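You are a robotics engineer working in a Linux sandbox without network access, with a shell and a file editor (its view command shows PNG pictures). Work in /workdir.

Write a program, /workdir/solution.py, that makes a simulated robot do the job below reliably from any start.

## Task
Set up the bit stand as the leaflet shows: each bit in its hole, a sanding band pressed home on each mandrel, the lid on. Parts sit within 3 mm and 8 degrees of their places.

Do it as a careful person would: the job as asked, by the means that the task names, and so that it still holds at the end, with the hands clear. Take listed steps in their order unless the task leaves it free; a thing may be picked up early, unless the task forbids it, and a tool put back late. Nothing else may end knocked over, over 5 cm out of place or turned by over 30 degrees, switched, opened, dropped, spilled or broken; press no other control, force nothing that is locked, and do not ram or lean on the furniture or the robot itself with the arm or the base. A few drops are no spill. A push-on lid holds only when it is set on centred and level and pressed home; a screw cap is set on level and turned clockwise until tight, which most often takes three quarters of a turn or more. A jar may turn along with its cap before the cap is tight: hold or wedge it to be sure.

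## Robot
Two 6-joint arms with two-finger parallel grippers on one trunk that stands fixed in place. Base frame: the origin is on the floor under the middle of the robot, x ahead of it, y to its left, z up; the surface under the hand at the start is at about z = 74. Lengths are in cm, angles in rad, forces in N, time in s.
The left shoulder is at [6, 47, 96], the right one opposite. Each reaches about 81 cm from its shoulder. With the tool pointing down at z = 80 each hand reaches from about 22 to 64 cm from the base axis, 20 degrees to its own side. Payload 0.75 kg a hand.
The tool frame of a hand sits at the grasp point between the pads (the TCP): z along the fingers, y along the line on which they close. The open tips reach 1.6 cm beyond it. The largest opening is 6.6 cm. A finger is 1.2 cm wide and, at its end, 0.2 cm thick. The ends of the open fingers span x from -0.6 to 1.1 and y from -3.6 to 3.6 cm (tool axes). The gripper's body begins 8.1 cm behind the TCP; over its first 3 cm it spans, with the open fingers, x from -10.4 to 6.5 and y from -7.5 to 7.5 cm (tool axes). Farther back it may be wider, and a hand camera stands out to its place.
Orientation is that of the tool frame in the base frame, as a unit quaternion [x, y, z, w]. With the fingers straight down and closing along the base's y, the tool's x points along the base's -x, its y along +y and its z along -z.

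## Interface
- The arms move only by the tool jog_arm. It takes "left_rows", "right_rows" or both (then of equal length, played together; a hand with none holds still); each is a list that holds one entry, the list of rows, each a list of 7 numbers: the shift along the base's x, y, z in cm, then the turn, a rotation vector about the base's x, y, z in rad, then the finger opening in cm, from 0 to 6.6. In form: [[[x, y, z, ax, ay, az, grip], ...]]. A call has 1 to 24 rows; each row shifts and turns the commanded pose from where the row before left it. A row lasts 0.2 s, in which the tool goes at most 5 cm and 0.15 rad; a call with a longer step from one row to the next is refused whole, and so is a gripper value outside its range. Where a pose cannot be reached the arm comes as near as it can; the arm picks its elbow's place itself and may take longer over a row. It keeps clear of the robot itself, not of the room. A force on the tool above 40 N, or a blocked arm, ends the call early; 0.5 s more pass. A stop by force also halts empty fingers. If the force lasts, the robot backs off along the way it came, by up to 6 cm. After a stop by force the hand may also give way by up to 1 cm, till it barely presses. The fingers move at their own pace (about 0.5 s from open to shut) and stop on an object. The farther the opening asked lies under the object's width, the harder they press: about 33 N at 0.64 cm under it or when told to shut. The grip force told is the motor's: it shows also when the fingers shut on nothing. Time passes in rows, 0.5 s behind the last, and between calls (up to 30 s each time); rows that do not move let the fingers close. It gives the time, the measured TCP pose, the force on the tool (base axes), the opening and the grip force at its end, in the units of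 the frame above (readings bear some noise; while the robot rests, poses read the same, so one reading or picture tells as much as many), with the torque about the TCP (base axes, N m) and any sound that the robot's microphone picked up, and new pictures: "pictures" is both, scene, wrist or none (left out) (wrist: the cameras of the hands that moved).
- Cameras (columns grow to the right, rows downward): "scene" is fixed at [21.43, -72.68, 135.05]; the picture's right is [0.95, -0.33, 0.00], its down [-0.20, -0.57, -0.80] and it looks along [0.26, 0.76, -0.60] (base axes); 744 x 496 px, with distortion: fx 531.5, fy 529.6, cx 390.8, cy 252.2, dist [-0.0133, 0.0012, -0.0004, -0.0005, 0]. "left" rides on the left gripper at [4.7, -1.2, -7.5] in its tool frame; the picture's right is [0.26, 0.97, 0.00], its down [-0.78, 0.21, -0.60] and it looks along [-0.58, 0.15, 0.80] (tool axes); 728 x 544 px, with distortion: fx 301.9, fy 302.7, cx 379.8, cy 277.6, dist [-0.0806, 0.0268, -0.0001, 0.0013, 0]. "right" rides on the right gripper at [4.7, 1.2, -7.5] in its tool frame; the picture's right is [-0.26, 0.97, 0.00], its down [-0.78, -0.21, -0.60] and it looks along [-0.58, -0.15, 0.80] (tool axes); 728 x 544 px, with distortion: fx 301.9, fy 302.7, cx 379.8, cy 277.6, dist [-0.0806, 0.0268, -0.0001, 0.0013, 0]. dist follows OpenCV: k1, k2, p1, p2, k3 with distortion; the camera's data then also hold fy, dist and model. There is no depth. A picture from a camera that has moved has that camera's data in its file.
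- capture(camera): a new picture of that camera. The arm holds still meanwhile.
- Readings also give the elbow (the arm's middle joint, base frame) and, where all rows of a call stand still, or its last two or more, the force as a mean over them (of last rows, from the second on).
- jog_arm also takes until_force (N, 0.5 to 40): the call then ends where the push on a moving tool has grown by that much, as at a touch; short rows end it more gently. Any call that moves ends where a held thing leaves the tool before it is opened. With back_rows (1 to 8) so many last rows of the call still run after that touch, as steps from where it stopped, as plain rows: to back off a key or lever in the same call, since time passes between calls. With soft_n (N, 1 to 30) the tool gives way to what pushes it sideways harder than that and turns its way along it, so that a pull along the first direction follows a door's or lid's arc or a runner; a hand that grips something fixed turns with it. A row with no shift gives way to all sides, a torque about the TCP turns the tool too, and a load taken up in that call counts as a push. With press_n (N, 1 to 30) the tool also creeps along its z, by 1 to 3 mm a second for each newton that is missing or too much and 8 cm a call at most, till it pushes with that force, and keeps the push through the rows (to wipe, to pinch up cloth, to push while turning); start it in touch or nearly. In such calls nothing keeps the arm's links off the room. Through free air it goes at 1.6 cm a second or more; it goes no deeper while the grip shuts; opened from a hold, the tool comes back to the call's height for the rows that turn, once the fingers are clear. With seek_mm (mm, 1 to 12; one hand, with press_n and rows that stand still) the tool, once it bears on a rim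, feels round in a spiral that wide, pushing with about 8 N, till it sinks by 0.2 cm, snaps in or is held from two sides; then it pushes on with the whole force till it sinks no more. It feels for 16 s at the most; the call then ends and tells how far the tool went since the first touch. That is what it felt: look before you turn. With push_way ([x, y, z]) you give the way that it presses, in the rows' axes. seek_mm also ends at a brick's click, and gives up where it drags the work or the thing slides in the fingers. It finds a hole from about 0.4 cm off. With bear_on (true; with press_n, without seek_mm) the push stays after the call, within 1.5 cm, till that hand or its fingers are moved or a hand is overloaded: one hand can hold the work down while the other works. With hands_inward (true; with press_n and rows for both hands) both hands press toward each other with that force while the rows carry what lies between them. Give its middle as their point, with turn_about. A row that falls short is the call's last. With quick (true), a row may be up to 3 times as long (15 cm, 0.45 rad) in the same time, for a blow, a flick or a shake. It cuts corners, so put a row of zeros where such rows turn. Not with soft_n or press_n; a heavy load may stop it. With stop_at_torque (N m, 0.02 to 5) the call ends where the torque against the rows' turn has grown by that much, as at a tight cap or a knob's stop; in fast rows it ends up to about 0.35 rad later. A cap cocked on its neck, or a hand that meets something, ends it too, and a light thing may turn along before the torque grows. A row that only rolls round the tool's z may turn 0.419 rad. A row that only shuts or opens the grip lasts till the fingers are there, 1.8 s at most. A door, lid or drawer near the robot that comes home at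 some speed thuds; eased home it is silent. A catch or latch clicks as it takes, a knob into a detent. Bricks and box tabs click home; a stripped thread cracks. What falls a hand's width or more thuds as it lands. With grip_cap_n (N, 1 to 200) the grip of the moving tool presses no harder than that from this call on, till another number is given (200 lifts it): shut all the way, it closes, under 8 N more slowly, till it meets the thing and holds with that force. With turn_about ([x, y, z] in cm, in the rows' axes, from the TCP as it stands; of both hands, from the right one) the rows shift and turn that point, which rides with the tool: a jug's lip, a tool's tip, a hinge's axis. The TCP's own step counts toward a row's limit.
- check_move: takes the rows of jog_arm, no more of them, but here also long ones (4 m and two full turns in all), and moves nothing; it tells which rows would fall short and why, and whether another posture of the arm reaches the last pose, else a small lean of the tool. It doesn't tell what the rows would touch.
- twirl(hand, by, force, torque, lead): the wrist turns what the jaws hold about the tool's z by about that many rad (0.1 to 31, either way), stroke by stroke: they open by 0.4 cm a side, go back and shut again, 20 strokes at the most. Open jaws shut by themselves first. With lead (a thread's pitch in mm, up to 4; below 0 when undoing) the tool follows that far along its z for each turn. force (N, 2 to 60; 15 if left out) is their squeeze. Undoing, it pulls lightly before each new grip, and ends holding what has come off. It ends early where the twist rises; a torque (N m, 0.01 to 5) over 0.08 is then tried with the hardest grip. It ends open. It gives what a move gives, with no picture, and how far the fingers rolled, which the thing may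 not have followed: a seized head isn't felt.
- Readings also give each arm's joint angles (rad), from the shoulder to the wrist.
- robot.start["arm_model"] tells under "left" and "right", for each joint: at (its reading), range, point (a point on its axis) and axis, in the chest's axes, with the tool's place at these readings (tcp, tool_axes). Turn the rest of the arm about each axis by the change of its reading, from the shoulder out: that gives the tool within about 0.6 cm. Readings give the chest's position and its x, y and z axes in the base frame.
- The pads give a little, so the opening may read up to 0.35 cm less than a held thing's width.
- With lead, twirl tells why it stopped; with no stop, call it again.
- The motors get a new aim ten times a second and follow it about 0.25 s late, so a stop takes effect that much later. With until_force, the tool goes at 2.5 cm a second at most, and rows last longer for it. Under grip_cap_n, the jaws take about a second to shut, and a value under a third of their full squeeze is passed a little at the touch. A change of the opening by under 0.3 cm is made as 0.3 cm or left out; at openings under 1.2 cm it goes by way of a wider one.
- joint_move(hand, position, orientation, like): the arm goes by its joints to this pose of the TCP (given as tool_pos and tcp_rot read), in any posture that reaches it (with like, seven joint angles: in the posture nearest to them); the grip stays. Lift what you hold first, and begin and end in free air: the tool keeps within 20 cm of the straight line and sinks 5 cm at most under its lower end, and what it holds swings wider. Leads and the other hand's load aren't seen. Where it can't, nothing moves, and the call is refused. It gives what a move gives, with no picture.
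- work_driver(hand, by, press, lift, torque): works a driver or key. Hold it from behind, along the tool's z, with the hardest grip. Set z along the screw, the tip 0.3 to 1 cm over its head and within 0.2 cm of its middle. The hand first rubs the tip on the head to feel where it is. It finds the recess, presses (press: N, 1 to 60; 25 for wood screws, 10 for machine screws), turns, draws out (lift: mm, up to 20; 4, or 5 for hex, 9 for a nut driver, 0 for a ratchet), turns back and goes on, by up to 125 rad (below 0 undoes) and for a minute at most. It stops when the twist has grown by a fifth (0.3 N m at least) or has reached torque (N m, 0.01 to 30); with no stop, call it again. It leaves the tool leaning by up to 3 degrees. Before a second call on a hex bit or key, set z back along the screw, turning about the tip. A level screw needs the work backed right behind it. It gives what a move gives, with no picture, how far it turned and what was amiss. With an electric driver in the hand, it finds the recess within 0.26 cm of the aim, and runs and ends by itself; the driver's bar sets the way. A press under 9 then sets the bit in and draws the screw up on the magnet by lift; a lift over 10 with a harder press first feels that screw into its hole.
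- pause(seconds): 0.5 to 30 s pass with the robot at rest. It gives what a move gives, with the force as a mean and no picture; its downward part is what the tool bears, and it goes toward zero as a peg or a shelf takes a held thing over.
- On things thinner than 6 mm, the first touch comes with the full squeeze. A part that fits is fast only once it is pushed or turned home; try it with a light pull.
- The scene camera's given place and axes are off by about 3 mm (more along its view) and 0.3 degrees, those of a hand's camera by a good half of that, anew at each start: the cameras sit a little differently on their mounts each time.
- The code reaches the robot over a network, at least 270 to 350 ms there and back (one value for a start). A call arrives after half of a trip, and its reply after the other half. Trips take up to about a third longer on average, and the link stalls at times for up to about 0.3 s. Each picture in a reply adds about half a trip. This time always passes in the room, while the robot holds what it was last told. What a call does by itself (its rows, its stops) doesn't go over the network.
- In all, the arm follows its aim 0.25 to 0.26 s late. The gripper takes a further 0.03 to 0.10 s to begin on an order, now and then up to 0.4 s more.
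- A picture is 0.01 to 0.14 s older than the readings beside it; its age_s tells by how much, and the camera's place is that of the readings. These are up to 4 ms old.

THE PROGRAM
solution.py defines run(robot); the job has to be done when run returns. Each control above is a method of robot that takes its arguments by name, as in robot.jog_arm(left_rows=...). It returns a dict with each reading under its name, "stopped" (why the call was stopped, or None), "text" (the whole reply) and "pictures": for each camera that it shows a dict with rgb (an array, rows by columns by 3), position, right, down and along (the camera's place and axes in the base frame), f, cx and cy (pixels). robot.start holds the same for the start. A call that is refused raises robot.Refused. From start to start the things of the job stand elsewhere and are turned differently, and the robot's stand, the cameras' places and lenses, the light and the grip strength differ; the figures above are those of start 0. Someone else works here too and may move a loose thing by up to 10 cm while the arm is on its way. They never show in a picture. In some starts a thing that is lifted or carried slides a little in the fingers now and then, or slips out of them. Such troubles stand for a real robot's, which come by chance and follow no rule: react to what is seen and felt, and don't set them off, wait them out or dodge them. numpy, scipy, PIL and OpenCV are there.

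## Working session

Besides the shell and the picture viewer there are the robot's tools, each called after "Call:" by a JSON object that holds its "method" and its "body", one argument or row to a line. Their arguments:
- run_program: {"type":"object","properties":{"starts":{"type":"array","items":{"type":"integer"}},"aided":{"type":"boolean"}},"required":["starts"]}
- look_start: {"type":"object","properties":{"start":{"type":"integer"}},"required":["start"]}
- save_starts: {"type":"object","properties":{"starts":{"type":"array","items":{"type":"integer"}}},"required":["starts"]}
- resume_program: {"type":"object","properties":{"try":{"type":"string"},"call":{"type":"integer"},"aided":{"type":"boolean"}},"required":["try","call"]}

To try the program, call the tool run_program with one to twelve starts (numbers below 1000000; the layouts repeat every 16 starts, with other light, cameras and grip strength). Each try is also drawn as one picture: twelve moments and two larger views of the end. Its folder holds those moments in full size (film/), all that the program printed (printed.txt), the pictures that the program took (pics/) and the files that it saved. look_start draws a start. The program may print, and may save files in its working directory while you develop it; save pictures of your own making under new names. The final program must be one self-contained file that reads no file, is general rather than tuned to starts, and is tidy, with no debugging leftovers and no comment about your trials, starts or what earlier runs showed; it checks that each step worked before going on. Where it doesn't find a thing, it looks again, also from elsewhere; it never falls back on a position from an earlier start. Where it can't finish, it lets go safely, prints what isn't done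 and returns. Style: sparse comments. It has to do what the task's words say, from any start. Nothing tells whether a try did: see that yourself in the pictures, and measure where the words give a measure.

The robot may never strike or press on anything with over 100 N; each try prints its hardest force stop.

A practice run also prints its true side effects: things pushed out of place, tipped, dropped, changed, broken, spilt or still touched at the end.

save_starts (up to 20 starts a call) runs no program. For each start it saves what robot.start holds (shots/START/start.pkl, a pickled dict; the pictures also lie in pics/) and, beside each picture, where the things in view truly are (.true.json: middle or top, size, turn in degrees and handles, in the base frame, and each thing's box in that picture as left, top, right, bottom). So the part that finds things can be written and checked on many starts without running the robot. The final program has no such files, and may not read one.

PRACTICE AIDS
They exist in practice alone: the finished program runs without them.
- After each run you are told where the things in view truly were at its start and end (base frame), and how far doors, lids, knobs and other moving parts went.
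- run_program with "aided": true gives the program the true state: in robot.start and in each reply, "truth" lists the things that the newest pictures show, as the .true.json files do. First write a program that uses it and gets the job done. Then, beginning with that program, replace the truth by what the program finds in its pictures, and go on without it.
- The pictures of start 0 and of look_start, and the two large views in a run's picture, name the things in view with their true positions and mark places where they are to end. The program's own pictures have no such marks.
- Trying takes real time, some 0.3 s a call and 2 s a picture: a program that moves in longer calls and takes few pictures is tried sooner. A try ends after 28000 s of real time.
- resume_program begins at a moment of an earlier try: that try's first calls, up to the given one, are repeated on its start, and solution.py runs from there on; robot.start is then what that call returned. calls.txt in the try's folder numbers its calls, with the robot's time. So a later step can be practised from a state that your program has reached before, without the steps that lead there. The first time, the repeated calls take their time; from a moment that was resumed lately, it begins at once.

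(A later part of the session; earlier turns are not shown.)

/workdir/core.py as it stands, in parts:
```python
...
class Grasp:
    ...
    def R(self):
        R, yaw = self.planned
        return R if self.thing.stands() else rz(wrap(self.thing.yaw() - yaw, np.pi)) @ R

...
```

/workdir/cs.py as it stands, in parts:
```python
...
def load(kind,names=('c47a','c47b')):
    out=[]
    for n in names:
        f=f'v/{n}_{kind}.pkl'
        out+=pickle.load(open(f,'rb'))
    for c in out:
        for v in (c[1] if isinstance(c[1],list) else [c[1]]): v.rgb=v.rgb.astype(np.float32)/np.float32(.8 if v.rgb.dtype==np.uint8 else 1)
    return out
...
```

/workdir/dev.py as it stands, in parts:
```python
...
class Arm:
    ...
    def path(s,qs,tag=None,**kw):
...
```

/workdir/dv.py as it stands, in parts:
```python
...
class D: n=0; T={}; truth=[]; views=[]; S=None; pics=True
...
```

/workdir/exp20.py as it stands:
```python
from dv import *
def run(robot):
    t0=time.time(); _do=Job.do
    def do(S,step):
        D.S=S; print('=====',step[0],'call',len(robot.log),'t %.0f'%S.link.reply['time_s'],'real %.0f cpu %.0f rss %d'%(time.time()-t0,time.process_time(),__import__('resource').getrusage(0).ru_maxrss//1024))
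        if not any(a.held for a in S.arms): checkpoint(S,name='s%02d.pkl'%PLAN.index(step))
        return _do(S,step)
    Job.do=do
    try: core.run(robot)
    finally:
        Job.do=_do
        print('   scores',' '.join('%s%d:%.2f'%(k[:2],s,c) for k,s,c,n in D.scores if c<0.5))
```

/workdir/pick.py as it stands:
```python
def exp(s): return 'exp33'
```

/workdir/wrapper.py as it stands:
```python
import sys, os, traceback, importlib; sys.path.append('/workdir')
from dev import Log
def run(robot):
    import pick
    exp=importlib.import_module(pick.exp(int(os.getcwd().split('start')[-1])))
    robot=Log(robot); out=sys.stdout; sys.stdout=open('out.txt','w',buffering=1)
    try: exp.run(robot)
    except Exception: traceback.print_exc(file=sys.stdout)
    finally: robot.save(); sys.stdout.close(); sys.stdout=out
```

```bash
cd /workdir; cat u46.py u47.py; ls runs/086_start113/film; for s in 113 114 115 119 120; do ls -v runs/086_start$s/pics | tail -6 | tr '\n' ' '; echo; done
```

```text
import sys,glob,json,numpy as np
np.set_printoptions(precision=1,suppress=True)
for run in sys.argv[1:]:
    last=-99; out=[]
    for f in sorted(glob.glob(f'runs/{run}/pics/*_left.json'),key=lambda f:int(f.split('/')[-1].split('_')[0])):
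        n=int(f.split('/')[-1].split('_')[0]); j=json.load(open(f)); R=np.array([j[k] for k in('right','down','along')]).T
        T=R@np.array([[.26,.97,0],[-.78,.21,-.6],[-.58,.15,.8]]); p=np.array(j['position'])-T@[4.7,-1.2,-7.5]+T@[.35,0,1.55]
        if p[1]>18 and p[2]<79.3:
            if n-last>25: out.append([])
            out[-1].append((n,p,np.arccos(-T[2,2]),T[2,1])); last=n
    print(run)
    for g in out: print('  ',[x[0] for x in g],g[0][1],'T %.2f roll %.2f'%g[0][2:])
import sys,numpy as np,cv2
tiles=[]
for a in sys.argv[1:]:
    run,ns=a.split(':')
    for n in ns.split(','):
        im=cv2.imread(f'runs/{run}/pics/{int(n):03d}_left.png')[110:330,290:470]
        im=cv2.resize((255*(im/255.)**0.6).astype(np.uint8),None,fx=1.4,fy=1.4,interpolation=cv2.INTER_CUBIC)[::-1,::-1].copy(); cv2.putText(im,f'{run[-3:]} {n}',(5,20),0,0.6,(0,0,255),2); tiles.append(im)
while len(tiles)%6: tiles.append(np.zeros_like(tiles[0]))
cv2.imwrite('v/a.png',np.vstack([np.hstack(tiles[k:k+6]) for k in range(0,len(tiles),6)]))
00_0s.png
01_56s.png
02_127s.png
03_262s.png
04_402s.png
05_616s.png
06_846s.png
07_1042s.png
08_1282s.png
09_1750s.png
10_2153s.png
11_2618s.png
1754_right.json 1754_right.png 1799_left.json 1799_left.png 1799_right.json 1799_right.png 
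2782_left.json 2782_left.png 2782_right.json 2782_right.png 2787_left.json 2787_left.png 
1955_right.json 1955_right.png 2001_left.json 2001_left.png 2001_right.json 2001_right.png 
1752_right.json 1752_right.png 1802_left.json 1802_left.png 1802_right.json 1802_right.png 
2159_right.json 2159_right.png 2201_left.json 2201_left.png 2201_right.json 2201_right.png 
```

View /workdir/runs/086_start116/film.png

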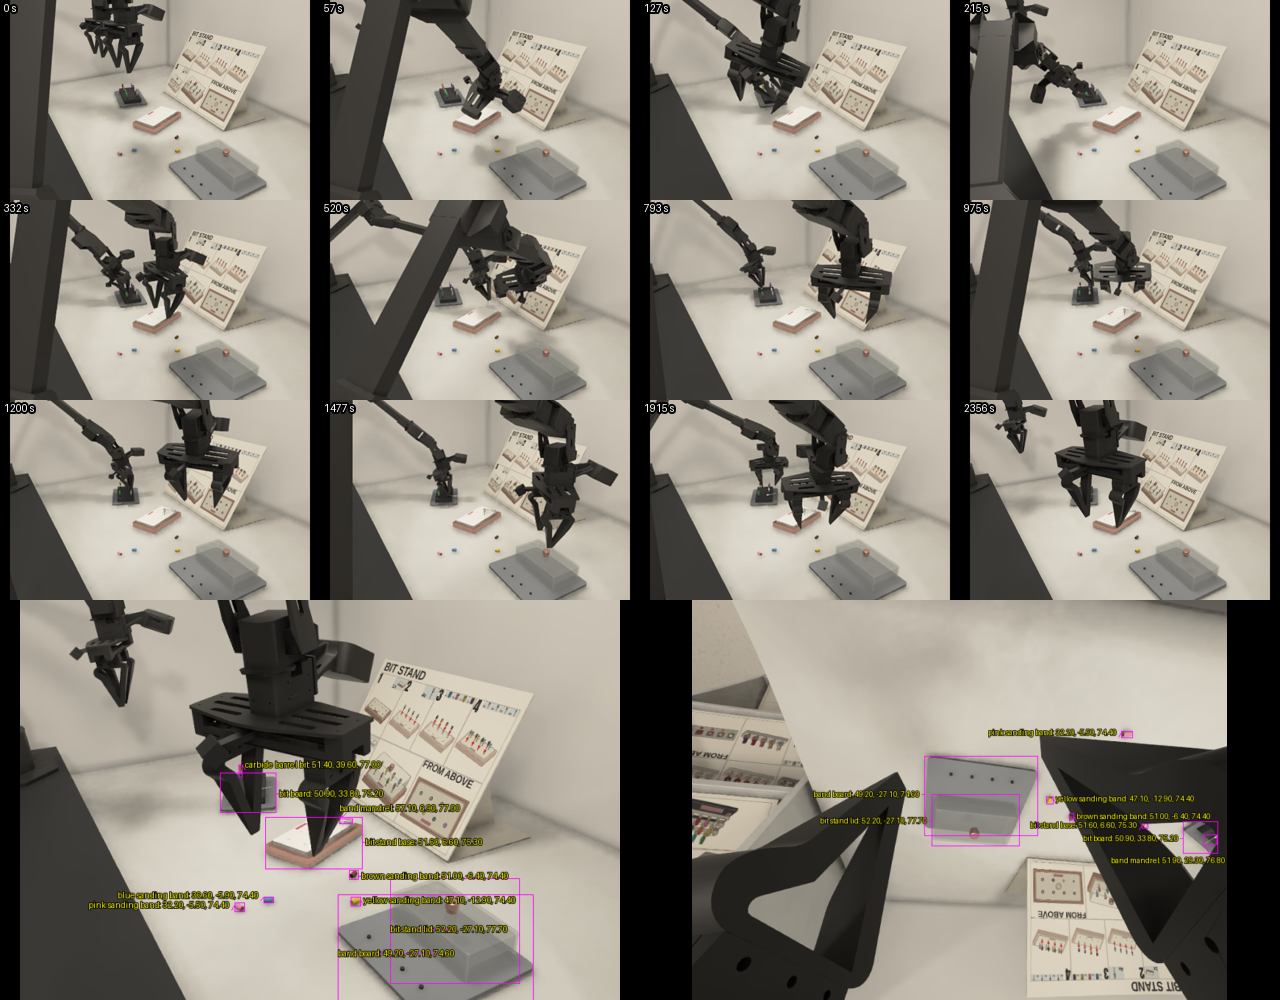

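```bash
cd /workdir && python u46.py 086_start116; ls -v runs/086_start116/pics/*_left.png | sed 's/.*\///;s/_left.png//' | tr '\n' ' '; grep -v 'jog_arm$' runs/086_start116/calls.txt | head
```

```text
086_start116
   [125, 134, 151] [50.2 30.  78.8] T 0.53 roll 0.05
   [190, 198] [50.3 30.2 78.8] T 0.46 roll 0.05
   [231, 245, 255] [49.9 29.8 78.4] T 0.41 roll 0.05
   [395, 402] [50.4 34.9 79. ] T 0.37 roll 0.05
   [441, 449] [50.9 34.8 78.6] T 0.36 roll 0.05
   [477, 491, 496] [50.6 34.9 78.6] T 0.35 roll 0.05
   [651, 659] [51.5 27.7 78.7] T 0.36 roll 0.06
   [692, 700, 719] [51.7 28.2 78.7] T 0.37 roll 0.05
   [747, 750] [51.3 29.2 78.9] T 0.36 roll 0.05
   [787] [51.9 28.1 77.2] T 0.38 roll 0.04
   [816, 828, 833] [51.9 26.5 78.8] T 0.21 roll 0.05
   [888, 900, 920, 938] [50.4 27.8 78.6] T 0.28 roll 0.05
   [968] [50.3 27.4 76.5] T 0.27 roll 0.05
   [1056, 1057, 1076, 1095, 1111] [52.1 28.  76.5] T 0.30 roll 0.05
   [1155] [50.9 28.5 77.3] T 0.84 roll 0.06
   [1192, 1194] [51.9 29.9 76.7] T 0.33 roll 0.01
   [1235, 1238, 1255, 1273, 1290] [50.  28.1 76.8] T 0.90 roll 0.06
   [1331, 1334, 1353, 1371, 1388] [51.4 28.7 76.8] T 0.43 roll 0.06
   [1429, 1430, 1447, 1465, 1483] [51.5 28.8 76.7] T 0.37 roll 0.06
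000 004 032 039 043 049 056 060 064 094 096 099 101 103 106 108 113 125 134 151 169 171 174 178 190 198 214 216 219 223 231 245 255 260 286 312 336 362 377 379 383 385 387 395 402 422 424 429 431 441 449 464 466 469 471 477 491 496 499 521 535 551 565 571 598 613 615 626 628 631 633 636 639 640 642 651 659 674 677 680 682 692 700 719 734 736 739 741 743 747 750 787 800 804 806 809 811 816 828 833 869 871 874 876 878 880 882 888 900 920 938 968 996 998 1001 1003 1005 1008 1009 1011 1014 1017 1019 1021 1023 1025 1027 1029 1032 1034 1036 1056 1057 1076 1095 1111 1130 1132 1136 1139 1155 1164 1166 1171 1174 1192 1194 1209 1211 1215 1218 1235 1238 1255 1273 1290 1308 1310 1314 1316 1318 1331 1334 1353 1371 1388 1405 1407 1411 1414 1416 1429 1430 1447 1465 1483 
```

```bash
cd /workdir && cat > u48.py <<'E'
import sys,glob,json,numpy as np,cv2
# crop the last wrist pictures round a point
tiles=[]
for a in sys.argv[1:]:
    run,pt,k=a.split(':'); pt=np.array([float(x) for x in pt.split(',')]); got=[]
    for f in sorted(glob.glob(f'runs/{run}/pics/*.json'),key=lambda f:-int(f.split('/')[-1].split('_')[0])):
        j=json.load(open(f)); R=np.array([j[k] for k in('right','down','along')]); c=R@(pt-j['position'])
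        if c[2]<5 or 'scene' in f: continue
        u=(c[:2]/c[2]*302+[380,278]).astype(int); h=int(9.5*302/c[2]*0.9)
        if not(60<u[0]<668 and 30<u[1]<500): continue
        im=cv2.copyMakeBorder(cv2.imread(f[:-4]+'png'),400,400,400,400,0)[u[1]+400-h*3//4:u[1]+400+h*3//4,u[0]+400-h:u[0]+400+h]
        im=cv2.resize(im,(440,330),interpolation=cv2.INTER_CUBIC)[::-1,::-1].copy(); cv2.putText(im,run[-3:]+' '+f.split('/')[-1][:-5],(5,20),0,0.6,(0,0,255),2); got.append(im)
        if len(got)==int(k): break
    tiles+=got
while len(tiles)%4: tiles.append(np.zeros_like(tiles[0]))
cv2.imwrite('v/b.png',np.vstack([np.hstack(tiles[k:k+4]) for k in range(0,len(tiles),4)]))
E
python u48.py 086_start113:45.7,3.4,78:4 086_start114:53.4,8.7,78:4 086_start115:50.9,5.3,78:4 086_start119:46.6,13.7,78:4 086_start120:51.9,15.9,78:4
```

```text
(no output)
```

View /workdir/v/b.png

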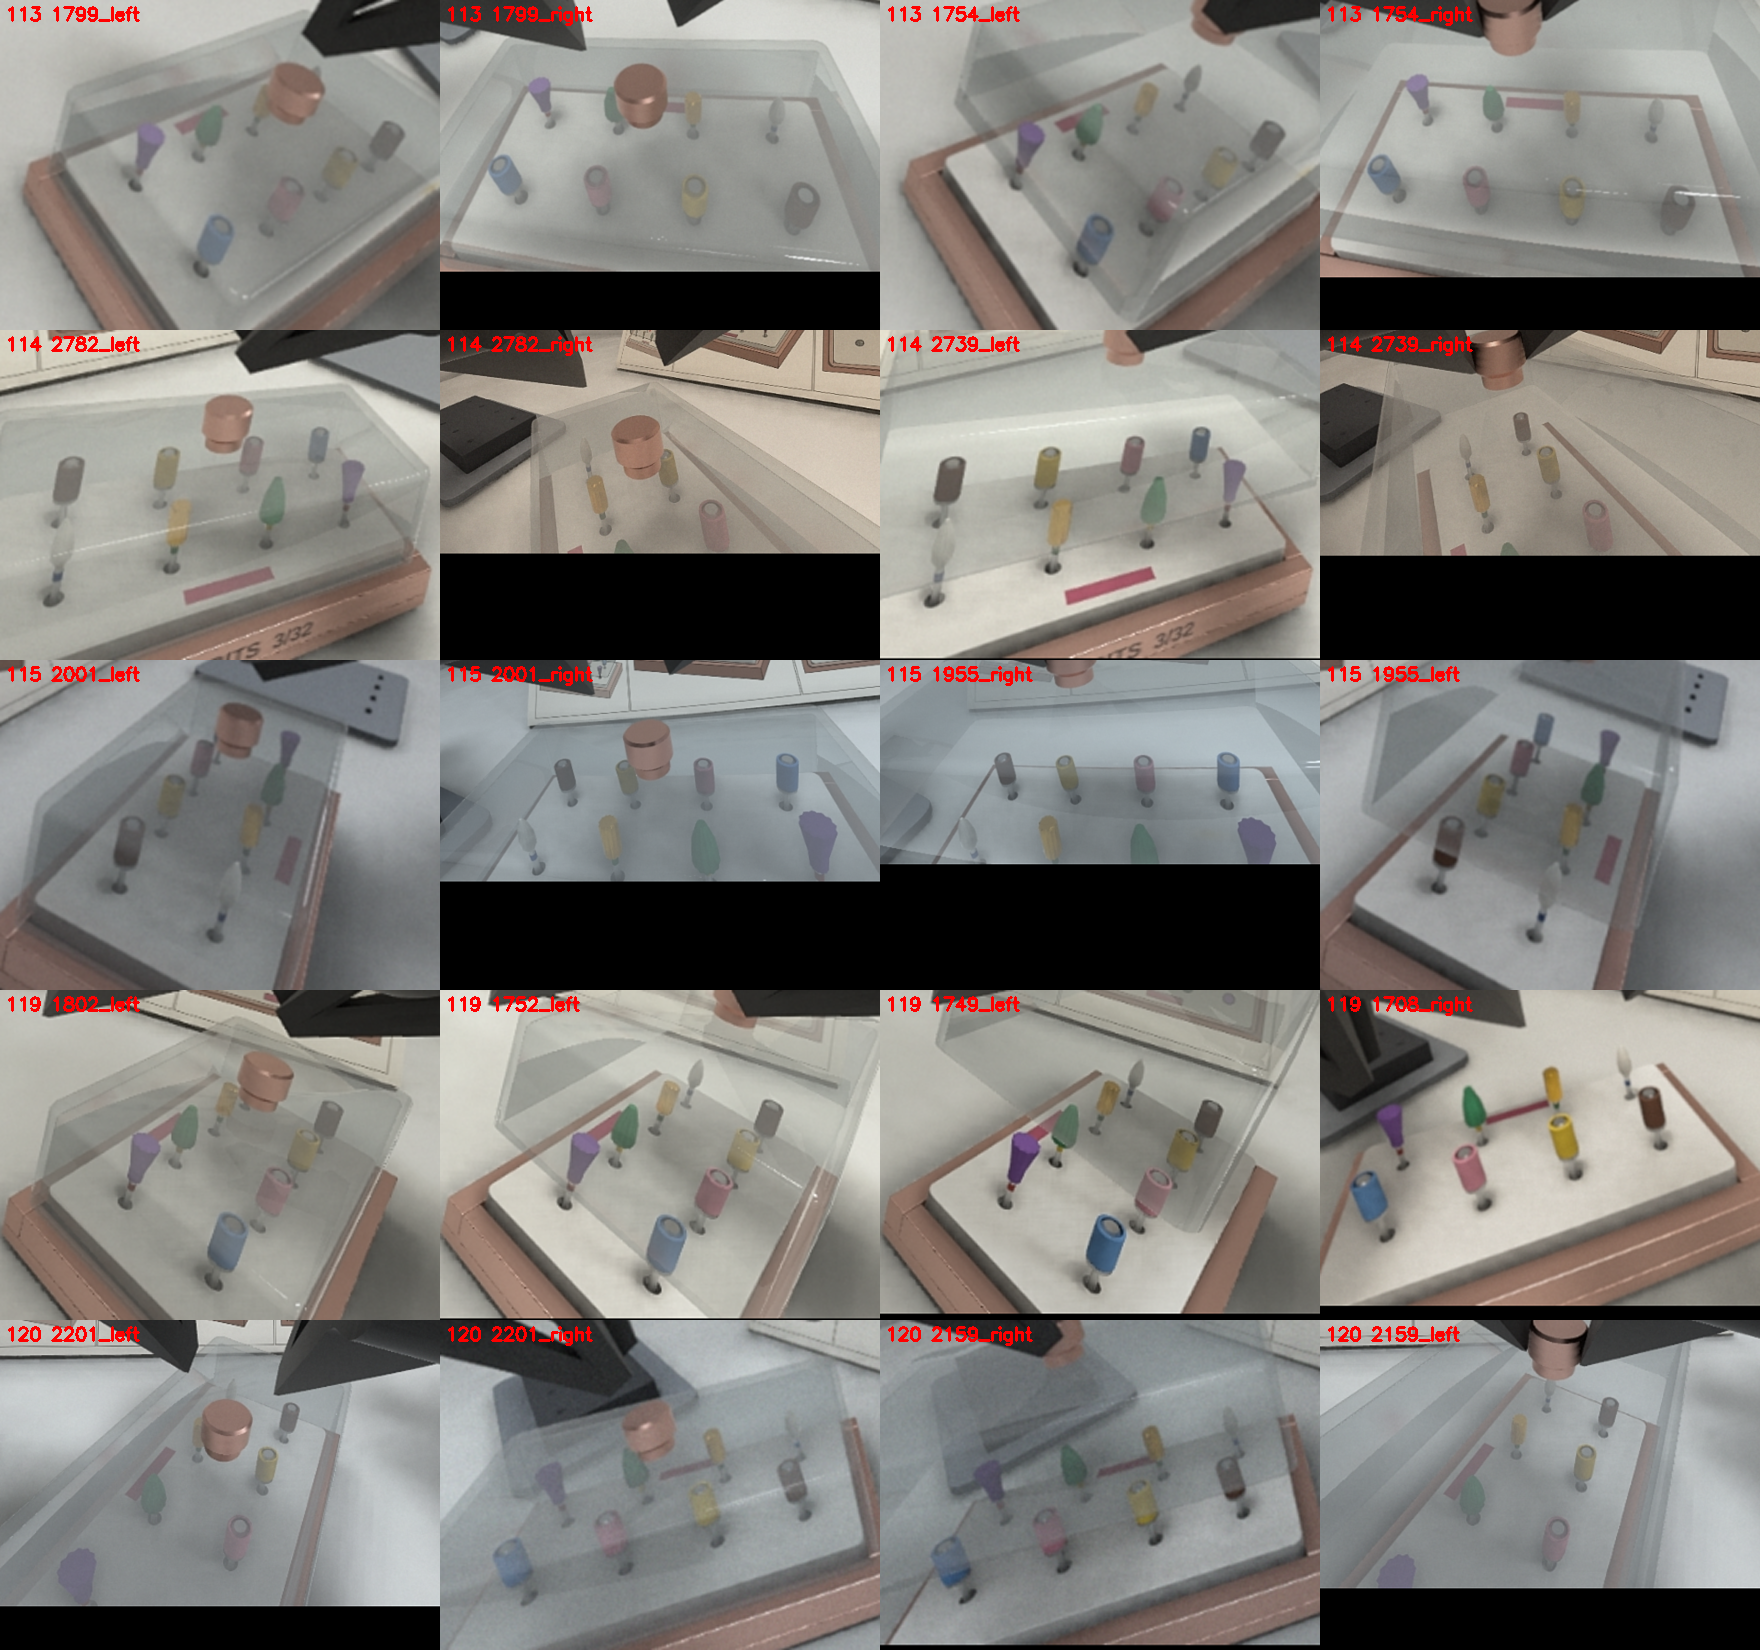

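```bash
cd /workdir && python u47.py 086_start116:125,134,151,190,198,231,245,255,395,402,441,449,477,491,496,651,659,692,700,719,747,750,787,816,828,833,888,900,920,938; cat replay.py rr.py | head -80
```

```text
import sys,os,pickle,importlib,traceback,glob
sys.path.append('/workdir')
from dev import Log
class End(Exception): pass
class Replay:
    Refused=type('Refused',(Exception,),{})
    def __init__(s,run):
        s.L=pickle.load(open(sorted(glob.glob(f'/workdir/runs/*{run}*'))[-1]+'/log.pkl','rb')); s.start=s.L[0][2]; s.k=0
    def __getattr__(s,n):
        def f(**kw):
            s.k+=1
            if s.k>=len(s.L): raise End('log ends')
            if set(kw)!=set(s.L[s.k][1]): raise End(f'diverged at {s.k}: {set(kw)} vs {set(s.L[s.k][1])}')
            return s.L[s.k][2]
        return f
def replay(run,fn):
    r=Log(Replay(run)); os.makedirs('/workdir/runs/zz_replay',exist_ok=True); os.chdir('/workdir/runs/zz_replay')
    for f in glob.glob('*'): os.remove(f)
    try: fn(r)
    except End as e: print(e)
    finally: os.chdir('/workdir')
if __name__=='__main__': replay(sys.argv[1],importlib.import_module(sys.argv[2]).run)
"""replay helper: python rr.py run exp -> runs exp offline with hooks"""
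from replay import *
import dv, io, contextlib
from dv import *
def go(run,exp,quiet=True):
    m=importlib.import_module(exp)
    with contextlib.redirect_stdout(io.StringIO() if quiet else sys.stdout):
        replay(run,m.run)
```

View /workdir/v/a.png

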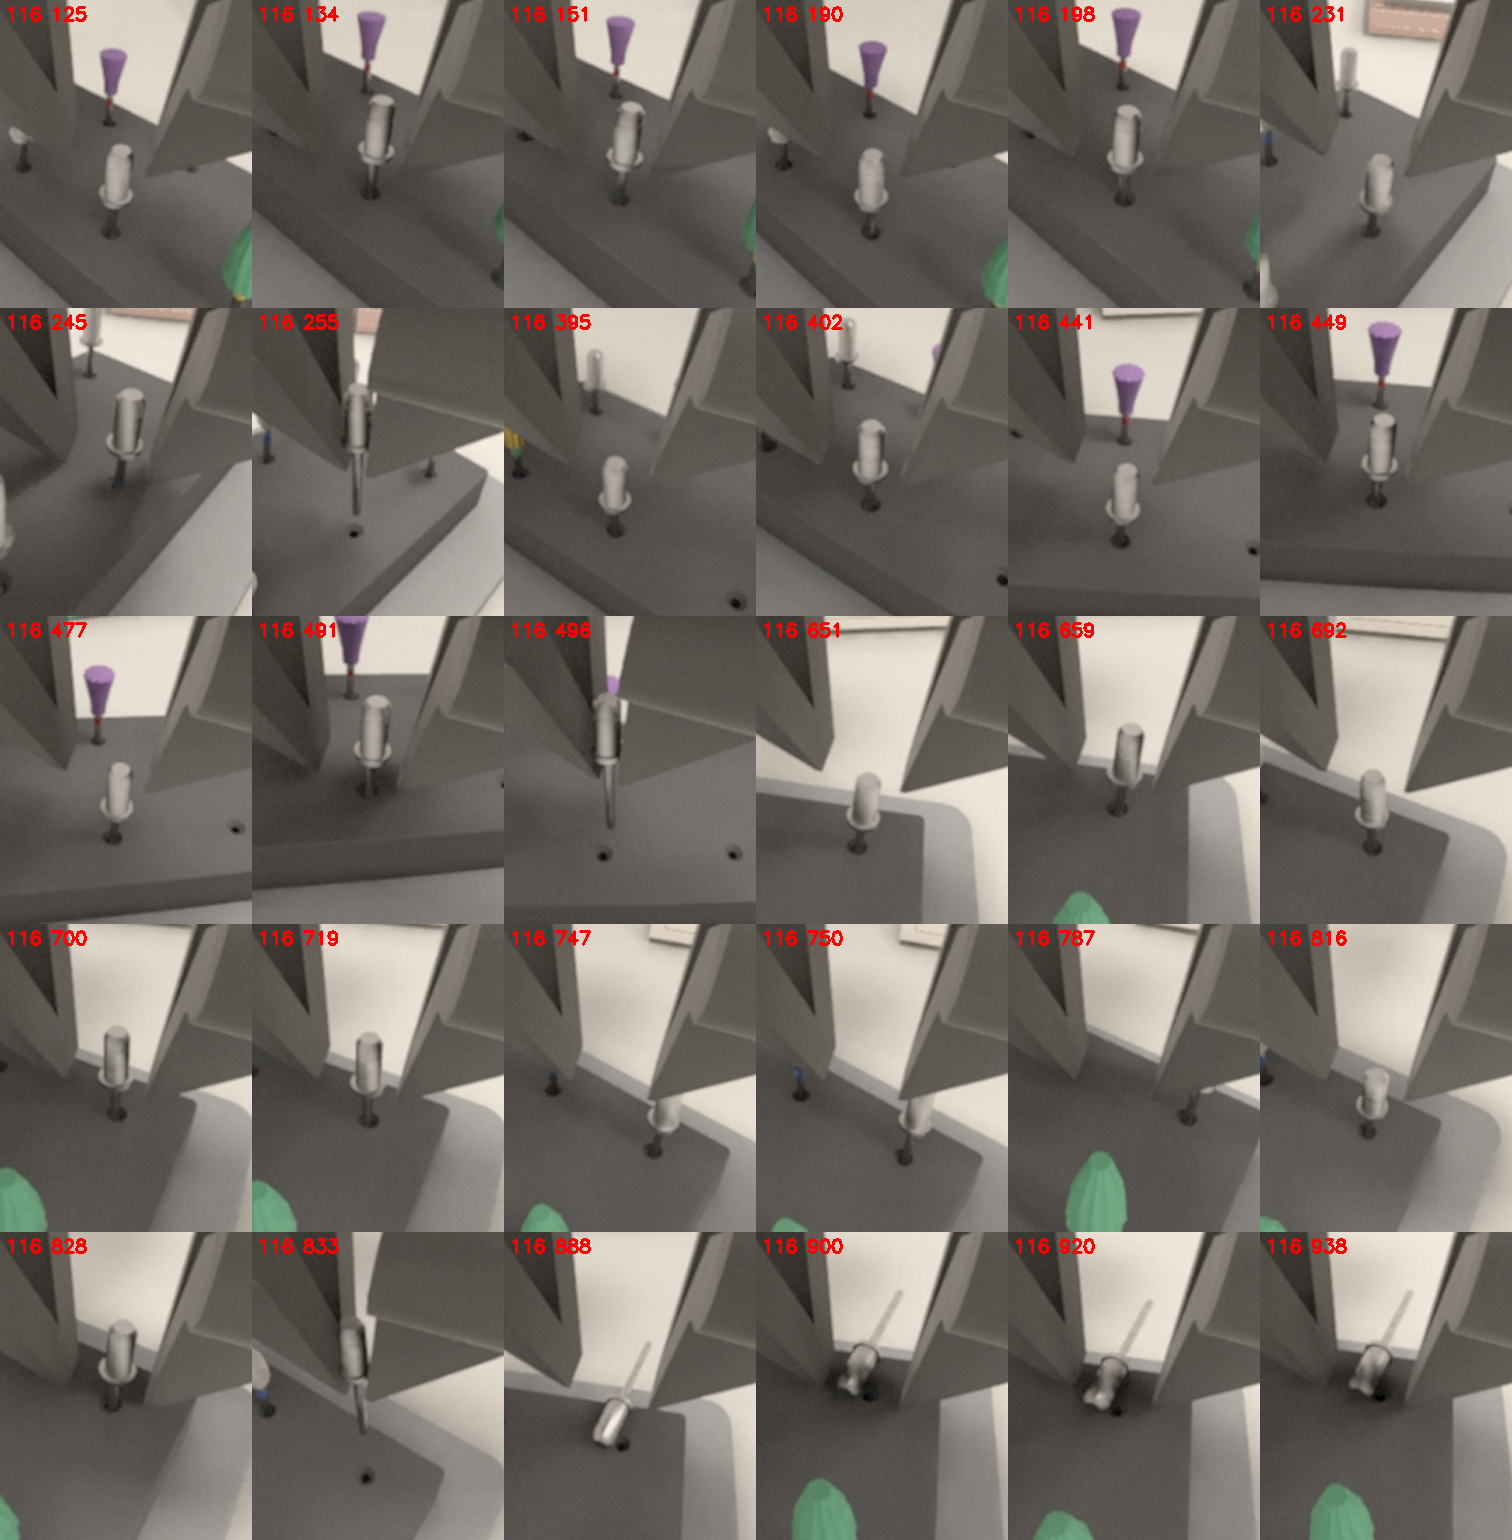

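```bash
cd /workdir && cat > exp34.py <<'E'
from dv import *
import exp20
def run(robot):
    D.cap=235
    exp20.run(robot)
E
echo "def exp(s): return 'exp34'" > pick.py; cp wrapper.py solution.py; for f in $(ls runs/0[4-7]*/out.txt); do g=$(awk '/=====/{k=$2} /grip 0 \{.grip_cap_n.: (12|200)\}/{ if(k=="mandrel") printf "%s/%s ", $5,$6}' $f | cut -c1-110); [ -n "$g" ] && echo "$f $g"; done | tail -45
```

```text
runs/048_start2/out.txt 0.49/12.8 0.49/13.2 0.46/30.3 0.49/12.3 0.49/11.9 0.46/30.1 0.49/12.3 0.49/12.9 0.46/30.1 0.49/12.9 0.49/12.4 
runs/048_start4/out.txt 0.5/14.4 0.5/14.4 0.46/32.9 0.5/14.7 0.5/14.0 0.45/32.9 0.5/14.2 0.5/13.9 0.46/32.7 
runs/048_start5/out.txt 0.49/11.2 0.49/11.5 0.45/22.1 0.49/11.7 0.49/11.3 0.47/21.7 0.49/11.5 0.49/11.3 0.45/21.9 0.49/11.7 0.49/11.6 
runs/048_start6/out.txt 0.48/13.9 0.48/13.3 0.48/24.9 0.48/12.4 0.48/12.6 0.48/24.5 0.48/10.4 0.48/10.1 0.48/25.2 0.51/12.3 0.51/12.7 
runs/048_start7/out.txt 0.51/14.1 0.51/13.9 0.45/32.8 0.48/14.5 0.48/14.4 0.45/32.8 0.51/13.8 0.51/13.2 0.45/33.4 0.48/13.5 0.48/14.6 
runs/048_start8/out.txt 0.49/14.4 0.49/13.4 0.46/32.7 0.49/14.0 0.49/14.5 0.45/33.0 0.51/10.6 0.51/10.8 0.46/33.0 0.49/13.8 0.49/14.4 
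runs/054_start16/out.txt 0.51/10.6 0.51/11.5 0.47/25.7 0.51/12.7 0.51/13.4 0.47/25.8 0.51/13.6 0.51/13.0 0.47/25.9 0.51/13.5 0.51/12.9 
runs/054_start25/out.txt 0.49/14.2 0.49/14.1 0.44/33.7 0.49/13.9 0.49/14.6 0.44/32.8 0.48/15.0 0.48/14.4 0.44/32.9 0.49/14.4 0.49/14.6 
runs/054_start26/out.txt 0.48/14.0 0.48/14.4 0.44/33.4 0.48/13.1 0.48/14.2 0.44/32.8 0.48/13.3 0.48/13.1 0.46/33.0 0.48/14.0 0.48/13.6 
runs/054_start30/out.txt 0.5/11.9 0.5/12.0 0.47/23.5 0.49/12.2 0.49/11.9 0.47/22.8 0.5/12.4 0.5/12.1 0.47/22.4 0.49/11.8 0.49/11.8 0.45
runs/054_start34/out.txt 0.49/10.7 0.49/10.3 0.46/25.2 0.51/12.1 0.51/12.3 0.48/24.9 0.49/12.2 0.49/12.9 0.48/24.9 0.51/12.5 0.51/12.6 
runs/054_start37/out.txt 0.5/12.4 0.5/12.6 0.46/20.0 0.5/12.5 0.5/11.8 0.46/20.7 0.5/12.0 0.5/12.1 0.46/20.1 0.51/10.2 0.51/10.6 0.48/1
runs/054_start38/out.txt 0.48/13.8 0.48/13.6 0.45/26.3 0.48/12.9 0.48/12.9 0.45/26.0 0.48/13.1 0.48/13.1 0.45/25.7 0.51/12.2 0.51/11.7 
runs/054_start39/out.txt 0.49/14.1 0.49/14.4 0.47/33.1 0.49/14.4 0.49/14.6 0.44/33.0 0.47/13.5 0.47/13.7 0.44/32.7 0.49/14.5 0.49/14.6 
runs/054_start40/out.txt 0.49/14.6 0.49/14.3 0.46/33.1 0.49/13.8 0.49/13.4 0.46/33.2 0.49/14.4 0.49/14.1 0.46/32.8 0.49/14.3 0.49/13.9 
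runs/054_start47/out.txt 0.5/12.1 0.5/11.3 0.48/22.0 0.5/11.4 0.5/10.8 0.48/22.3 0.5/12.2 0.5/11.5 0.48/22.0 0.5/11.3 0.5/11.5 0.48/22.
runs/055_start48/out.txt 0.49/13.1 0.49/13.9 0.46/32.6 0.49/13.9 0.49/14.1 0.46/32.4 0.49/14.3 0.49/14.2 0.46/33.1 0.49/13.9 0.49/14.0 
runs/055_start49/out.txt 0.49/14.1 0.49/14.0 0.46/33.1 0.49/14.4 0.49/14.8 0.46/33.2 0.49/14.3 0.49/14.8 0.46/32.6 0.49/13.9 0.49/14.2 
runs/055_start50/out.txt 0.52/12.1 0.52/12.4 0.48/19.7 0.52/11.7 0.52/11.1 0.48/20.1 0.48/11.9 0.48/12.1 0.48/20.3 0.52/11.7 0.52/11.2 
runs/055_start51/out.txt 0.49/13.8 0.49/14.4 0.47/32.7 0.49/14.1 0.49/14.2 0.44/32.6 0.49/13.7 0.49/14.0 0.47/32.7 0.47/14.5 0.47/13.8 
runs/055_start52/out.txt 0.52/14.4 0.52/13.9 0.44/32.7 0.48/14.9 0.48/14.0 0.44/33.2 0.52/14.6 0.52/14.0 0.44/32.9 0.48/14.5 0.48/14.5 
runs/055_start53/out.txt 0.49/12.3 0.49/12.2 0.46/30.1 0.49/12.3 0.49/12.3 0.46/30.1 0.49/12.3 0.49/12.0 0.46/30.4 0.49/12.6 0.49/12.6 
runs/055_start54/out.txt 0.49/13.8 0.49/13.9 0.46/32.1 0.49/13.7 0.49/13.9 0.46/31.8 0.49/13.9 0.49/13.7 0.46/31.8 0.49/14.2 0.49/14.3 
runs/055_start55/out.txt 0.49/13.8 0.49/14.5 0.46/32.9 0.49/14.5 0.49/14.4 0.46/33.4 0.49/14.1 0.49/13.7 0.46/33.0 0.49/13.9 0.49/14.2 
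runs/055_start56/out.txt 0.49/14.2 0.49/14.6 0.46/33.0 0.49/14.5 0.49/14.2 0.46/33.2 0.49/14.5 0.49/14.1 0.46/32.9 0.49/14.1 0.49/14.0 
runs/055_start57/out.txt 0.5/10.4 0.5/10.6 0.45/33.0 0.47/14.2 0.47/14.5 0.45/33.1 0.5/13.7 0.5/13.6 0.45/32.7 0.5/13.8 0.5/14.0 0.45/3
runs/055_start58/out.txt 0.5/13.4 0.5/13.5 0.45/33.2 0.5/13.6 0.5/14.5 0.45/33.7 0.5/11.0 0.5/10.5 0.45/33.1 0.5/14.1 0.5/14.7 0.46/33.
runs/055_start59/out.txt 0.5/14.6 0.5/14.3 0.45/32.6 0.5/13.4 0.5/13.6 0.45/33.2 0.5/14.5 0.5/14.5 0.45/33.0 0.5/11.5 0.5/11.7 0.45/33.
runs/057_start72/out.txt 0.5/11.4 0.5/12.3 0.48/30.6 0.5/12.9 0.5/12.8 0.45/30.2 0.5/11.5 0.5/10.5 0.48/29.9 0.5/13.2 0.5/13.5 0.45/29.
runs/057_start73/out.txt 0.51/14.0 0.51/14.0 0.45/32.8 0.48/14.4 0.48/14.3 0.45/32.4 0.48/13.8 0.48/14.2 0.45/32.6 0.51/13.8 0.51/14.7 
runs/057_start74/out.txt 0.5/11.2 0.5/11.6 0.46/22.3 0.5/11.9 0.5/11.2 0.46/21.9 0.5/10.9 0.5/11.4 0.46/21.8 0.5/11.6 0.5/11.3 0.48/21.
runs/057_start75/out.txt 0.49/14.6 0.49/14.1 0.46/33.5 0.49/14.3 0.49/14.5 0.46/33.1 0.49/13.9 0.49/13.2 0.46/32.8 0.47/13.4 0.47/13.0 
runs/057_start76/out.txt 0.49/13.8 0.49/13.8 0.46/25.9 0.49/14.2 0.49/13.7 0.46/25.7 0.51/13.1 0.51/13.4 0.48/26.4 0.49/13.8 0.49/12.9 
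runs/057_start77/out.txt 0.49/14.3 0.49/13.8 0.44/33.1 0.49/14.6 0.49/14.2 0.44/32.9 0.49/14.0 0.49/13.7 0.44/33.6 0.49/14.1 0.49/14.1 
runs/057_start78/out.txt 0.49/13.8 0.49/14.6 0.46/32.8 0.49/14.1 0.49/14.4 0.46/33.1 0.49/15.0 0.49/14.2 0.46/33.3 0.49/14.3 0.49/14.2 
runs/057_start79/out.txt 0.5/13.7 0.5/13.6 0.46/33.2 0.5/14.0 0.5/13.8 0.46/33.2 0.48/14.0 0.48/14.8 0.44/33.0 0.5/14.2 0.5/14.3 0.46/3
runs/057_start80/out.txt 0.49/13.3 0.49/13.8 0.46/32.7 0.49/13.6 0.49/13.6 0.45/33.0 0.49/14.1 0.49/14.2 0.45/33.2 0.49/14.2 0.49/13.8 
runs/057_start81/out.txt 0.56/12.9 0.56/9.7 0.52/32.6 0.48/13.5 0.48/13.9 0.44/33.1 0.48/14.3 0.48/14.0 0.44/33.0 0.48/14.7 0.48/14.3 0
runs/057_start82/out.txt 0.46/14.1 0.46/14.5 0.43/32.4 0.49/14.0 0.49/13.9 0.46/32.7 0.48/14.3 0.48/14.0 0.43/33.2 0.49/14.0 0.49/14.4 
runs/057_start83/out.txt 0.51/12.4 0.51/12.2 0.47/27.1 0.51/11.1 0.51/11.2 0.47/26.9 0.48/11.4 0.49/11.3 0.44/26.7 0.49/10.7 0.49/11.0 
runs/060_start75/out.txt 0.49/13.9 0.49/14.3 0.46/33.4 0.49/13.9 0.49/13.6 0.46/33.0 0.49/13.5 0.49/13.2 0.46/32.4 0.49/13.6 0.49/13.3 
runs/060_start89/out.txt 0.5/12.4 0.5/12.2 0.47/22.8 0.5/11.9 0.5/11.6 0.47/23.1 0.68/19.0 0.5/11.6 0.5/12.3 0.47/23.5 0.5/12.2 0.5/11.
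runs/060_start90/out.txt 0.48/14.5 0.48/14.1 0.46/33.0 0.48/12.9 0.48/13.8 0.46/33.1 0.48/14.4 0.48/14.6 0.46/33.2 0.48/14.4 0.48/14.1 
runs/060_start91/out.txt 0.48/14.2 0.48/14.3 0.44/33.4 0.48/14.1 0.48/14.6 0.44/33.1 0.48/13.7 0.48/14.1 0.44/32.8 0.48/14.3 0.48/14.0 
runs/068_start11/out.txt 0.64/15.8 
```

Call:
{"method": "run_program", "body": {
  "starts": [116],
  "aided": true
}}

```text
start 116: the program ran to its end; ended at 505 s after 235 calls; force stops 0; side effects: none; picture: runs/087_start116/film.png
truly, at the start (base frame, cm): bit stand base middle [51.6, 6.6, 75.3], turned -157.0 degrees; ceramic flame bit middle [53.8, 29.4, 77.1], turned -104.0 degrees; carbide barrel bit middle [51.6, 37.3, 77.0], turned -104.0 degrees; silicone polisher bit middle [49.0, 26.9, 77.2], turned -104.0 degrees; nylon brush bit middle [54.6, 32.9, 77.1], turned -104.0 degrees; band mandrel middle [50.8, 33.8, 77.0], turned -104.0 degrees; band mandrel middle [49.9, 30.3, 77.0], turned -104.0 degrees; band mandrel middle [55.5, 36.3, 77.0], turned -104.0 degrees; band mandrel middle [52.9, 25.9, 77.0], turned -104.0 degrees; bit stand lid middle [52.2, -27.1, 77.7], turned -91.0 degrees; brown sanding band middle [51.0, -6.4, 74.4], turned 117.0 degrees; yellow sanding band middle [47.1, -12.9, 74.4], turned -86.0 degrees; pink sanding band middle [32.2, -5.5, 74.4], turned -166.0 degrees; blue sanding band middle [36.6, -5.9, 74.4], turned -120.0 degrees; bit board middle [52.3, 31.6, 75.2], turned -104.0 degrees; band board middle [49.2, -27.1, 74.6], turned -91.0 degrees
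truly, at the end (base frame, cm): bit stand base middle [51.6, 6.6, 75.3], turned -157.0 degrees; ceramic flame bit middle [53.8, 29.4, 77.1], turned -104.0 degrees; carbide barrel bit middle [51.6, 37.3, 77.0], turned -104.0 degrees; silicone polisher bit middle [49.0, 26.9, 77.2], turned -104.0 degrees; nylon brush bit middle [54.6, 32.9, 77.1], turned -104.0 degrees; band mandrel middle [50.8, 33.8, 77.0], turned -104.0 degrees; band mandrel middle [49.9, 30.4, 77.0], turned -106.0 degrees; band mandrel middle [55.5, 36.3, 77.0], turned -104.0 degrees; band mandrel middle [52.9, 25.9, 77.0], turned -104.0 degrees; bit stand lid middle [52.2, -27.1, 77.7], turned -91.0 degrees; brown sanding band middle [51.0, -6.4, 74.4], turned 117.0 degrees; yellow sanding band middle [47.1, -12.9, 74.4], turned -86.0 degrees; pink sanding band middle [32.2, -5.5, 74.4], turned -166.0 degrees; blue sanding band middle [36.6, -5.9, 74.4], turned -120.0 degrees; bit board middle [52.3, 31.6, 75.2], turned -104.0 degrees; band board middle [49.2, -27.1, 74.6], turned -91.0 degrees
```

```bash
cd /workdir && cp cores/core086.py solution.py; grep -E 'grip|Trying|chose|=====' runs/087_start116/out.txt; python - <<'E'
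import pickle,sys
sys.path.append('.')
L=pickle.load(open('runs/087_start116/log.pkl','rb'))
print(L[0][2]['left_grip_width'],L[0][2]['right_grip_width'])
for i,l in enumerate(L):
    if 'grip_cap_n' in l[1]: print(i,l[1]['grip_cap_n'],l[2]['left_grip_width'],l[2]['left_grasp_force'],l[2]['time_s']-L[i-1][2]['time_s'],l[2]['text'][:0])
i=[i for i,l in enumerate(L) if 'grip_cap_n' in l[1]][0]; print(L[i][2]['text'])
E
```

```text
===== mandrel call 81 t 277 real 129 cpu 8 rss 182
   chose mandrel left direct tilt 0.52 open 2.0 at [49.54 30.38 75.  ] call 81
   grip 0 {'grip_cap_n': 12} 0.69 16.0
   grip 2.0 {} 1.98 0.1
Trying again: the fingers got no good hold of the mandrel.
===== mandrel call 125 t 349 real 167 cpu 11 rss 182
   chose mandrel left direct tilt 0.52 open 2.0 at [49.59 30.56 75.12] call 125
Trying again: the fingers do not get round the mandrel.
===== mandrel call 229 t 493 real 237 cpu 17 rss 182
   chose mandrel left direct tilt 0.28 open 2.0 at [49.18 29.96 74.98] call 229
6.6 6.6
104 12 0.69 16.0 2.400000000000034 
time_s: 310.6
left_tool_pos: [49.86, 29.64, 79.09]
left_tcp_rot: [-0.064, 0.962, 0.04, 0.261]
left_contact_force: [-3.2, 0.7, 2.5]
left_mean force: [-3.24, 1.69, 1.63]
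left_ft_torque: [0.07, 0.02, 0.0]
left_grip_width: 0.69
left_grasp_force: 16.0
left_joint angles: [0.524, 0.511, 0.0, 1.93, -0.909, 0.45, 1.438]
left_elbow: [23.21, 37.12, 119.3]
right_tool_pos: [40.56, -15.7, 91.04]
right_tcp_rot: [0.036, 0.999, 0.012, -0.008]
right_contact_force: [-0.4, -1.0, 0.2]
right_mean force: [-0.59, -0.52, 0.48]
right_ft_torque: [-0.03, 0.03, 0.01]
right_grip_width: 6.6
right_grasp_force: 0.1
right_joint angles: [0.724, 0.44, 0.0, 1.457, 0.03, 1.241, 0.785]
right_elbow: [19.61, -35.0, 120.6]
left joints allow a turn about the tool's z of: [4.538, -1.571]
chest position: [0.01, 0.01, 96.02]
chest axes: [[1.0, 0.0, 0.0], [0.0, 1.0, 0.0], [0.0, 0.0, 1.0]]
```

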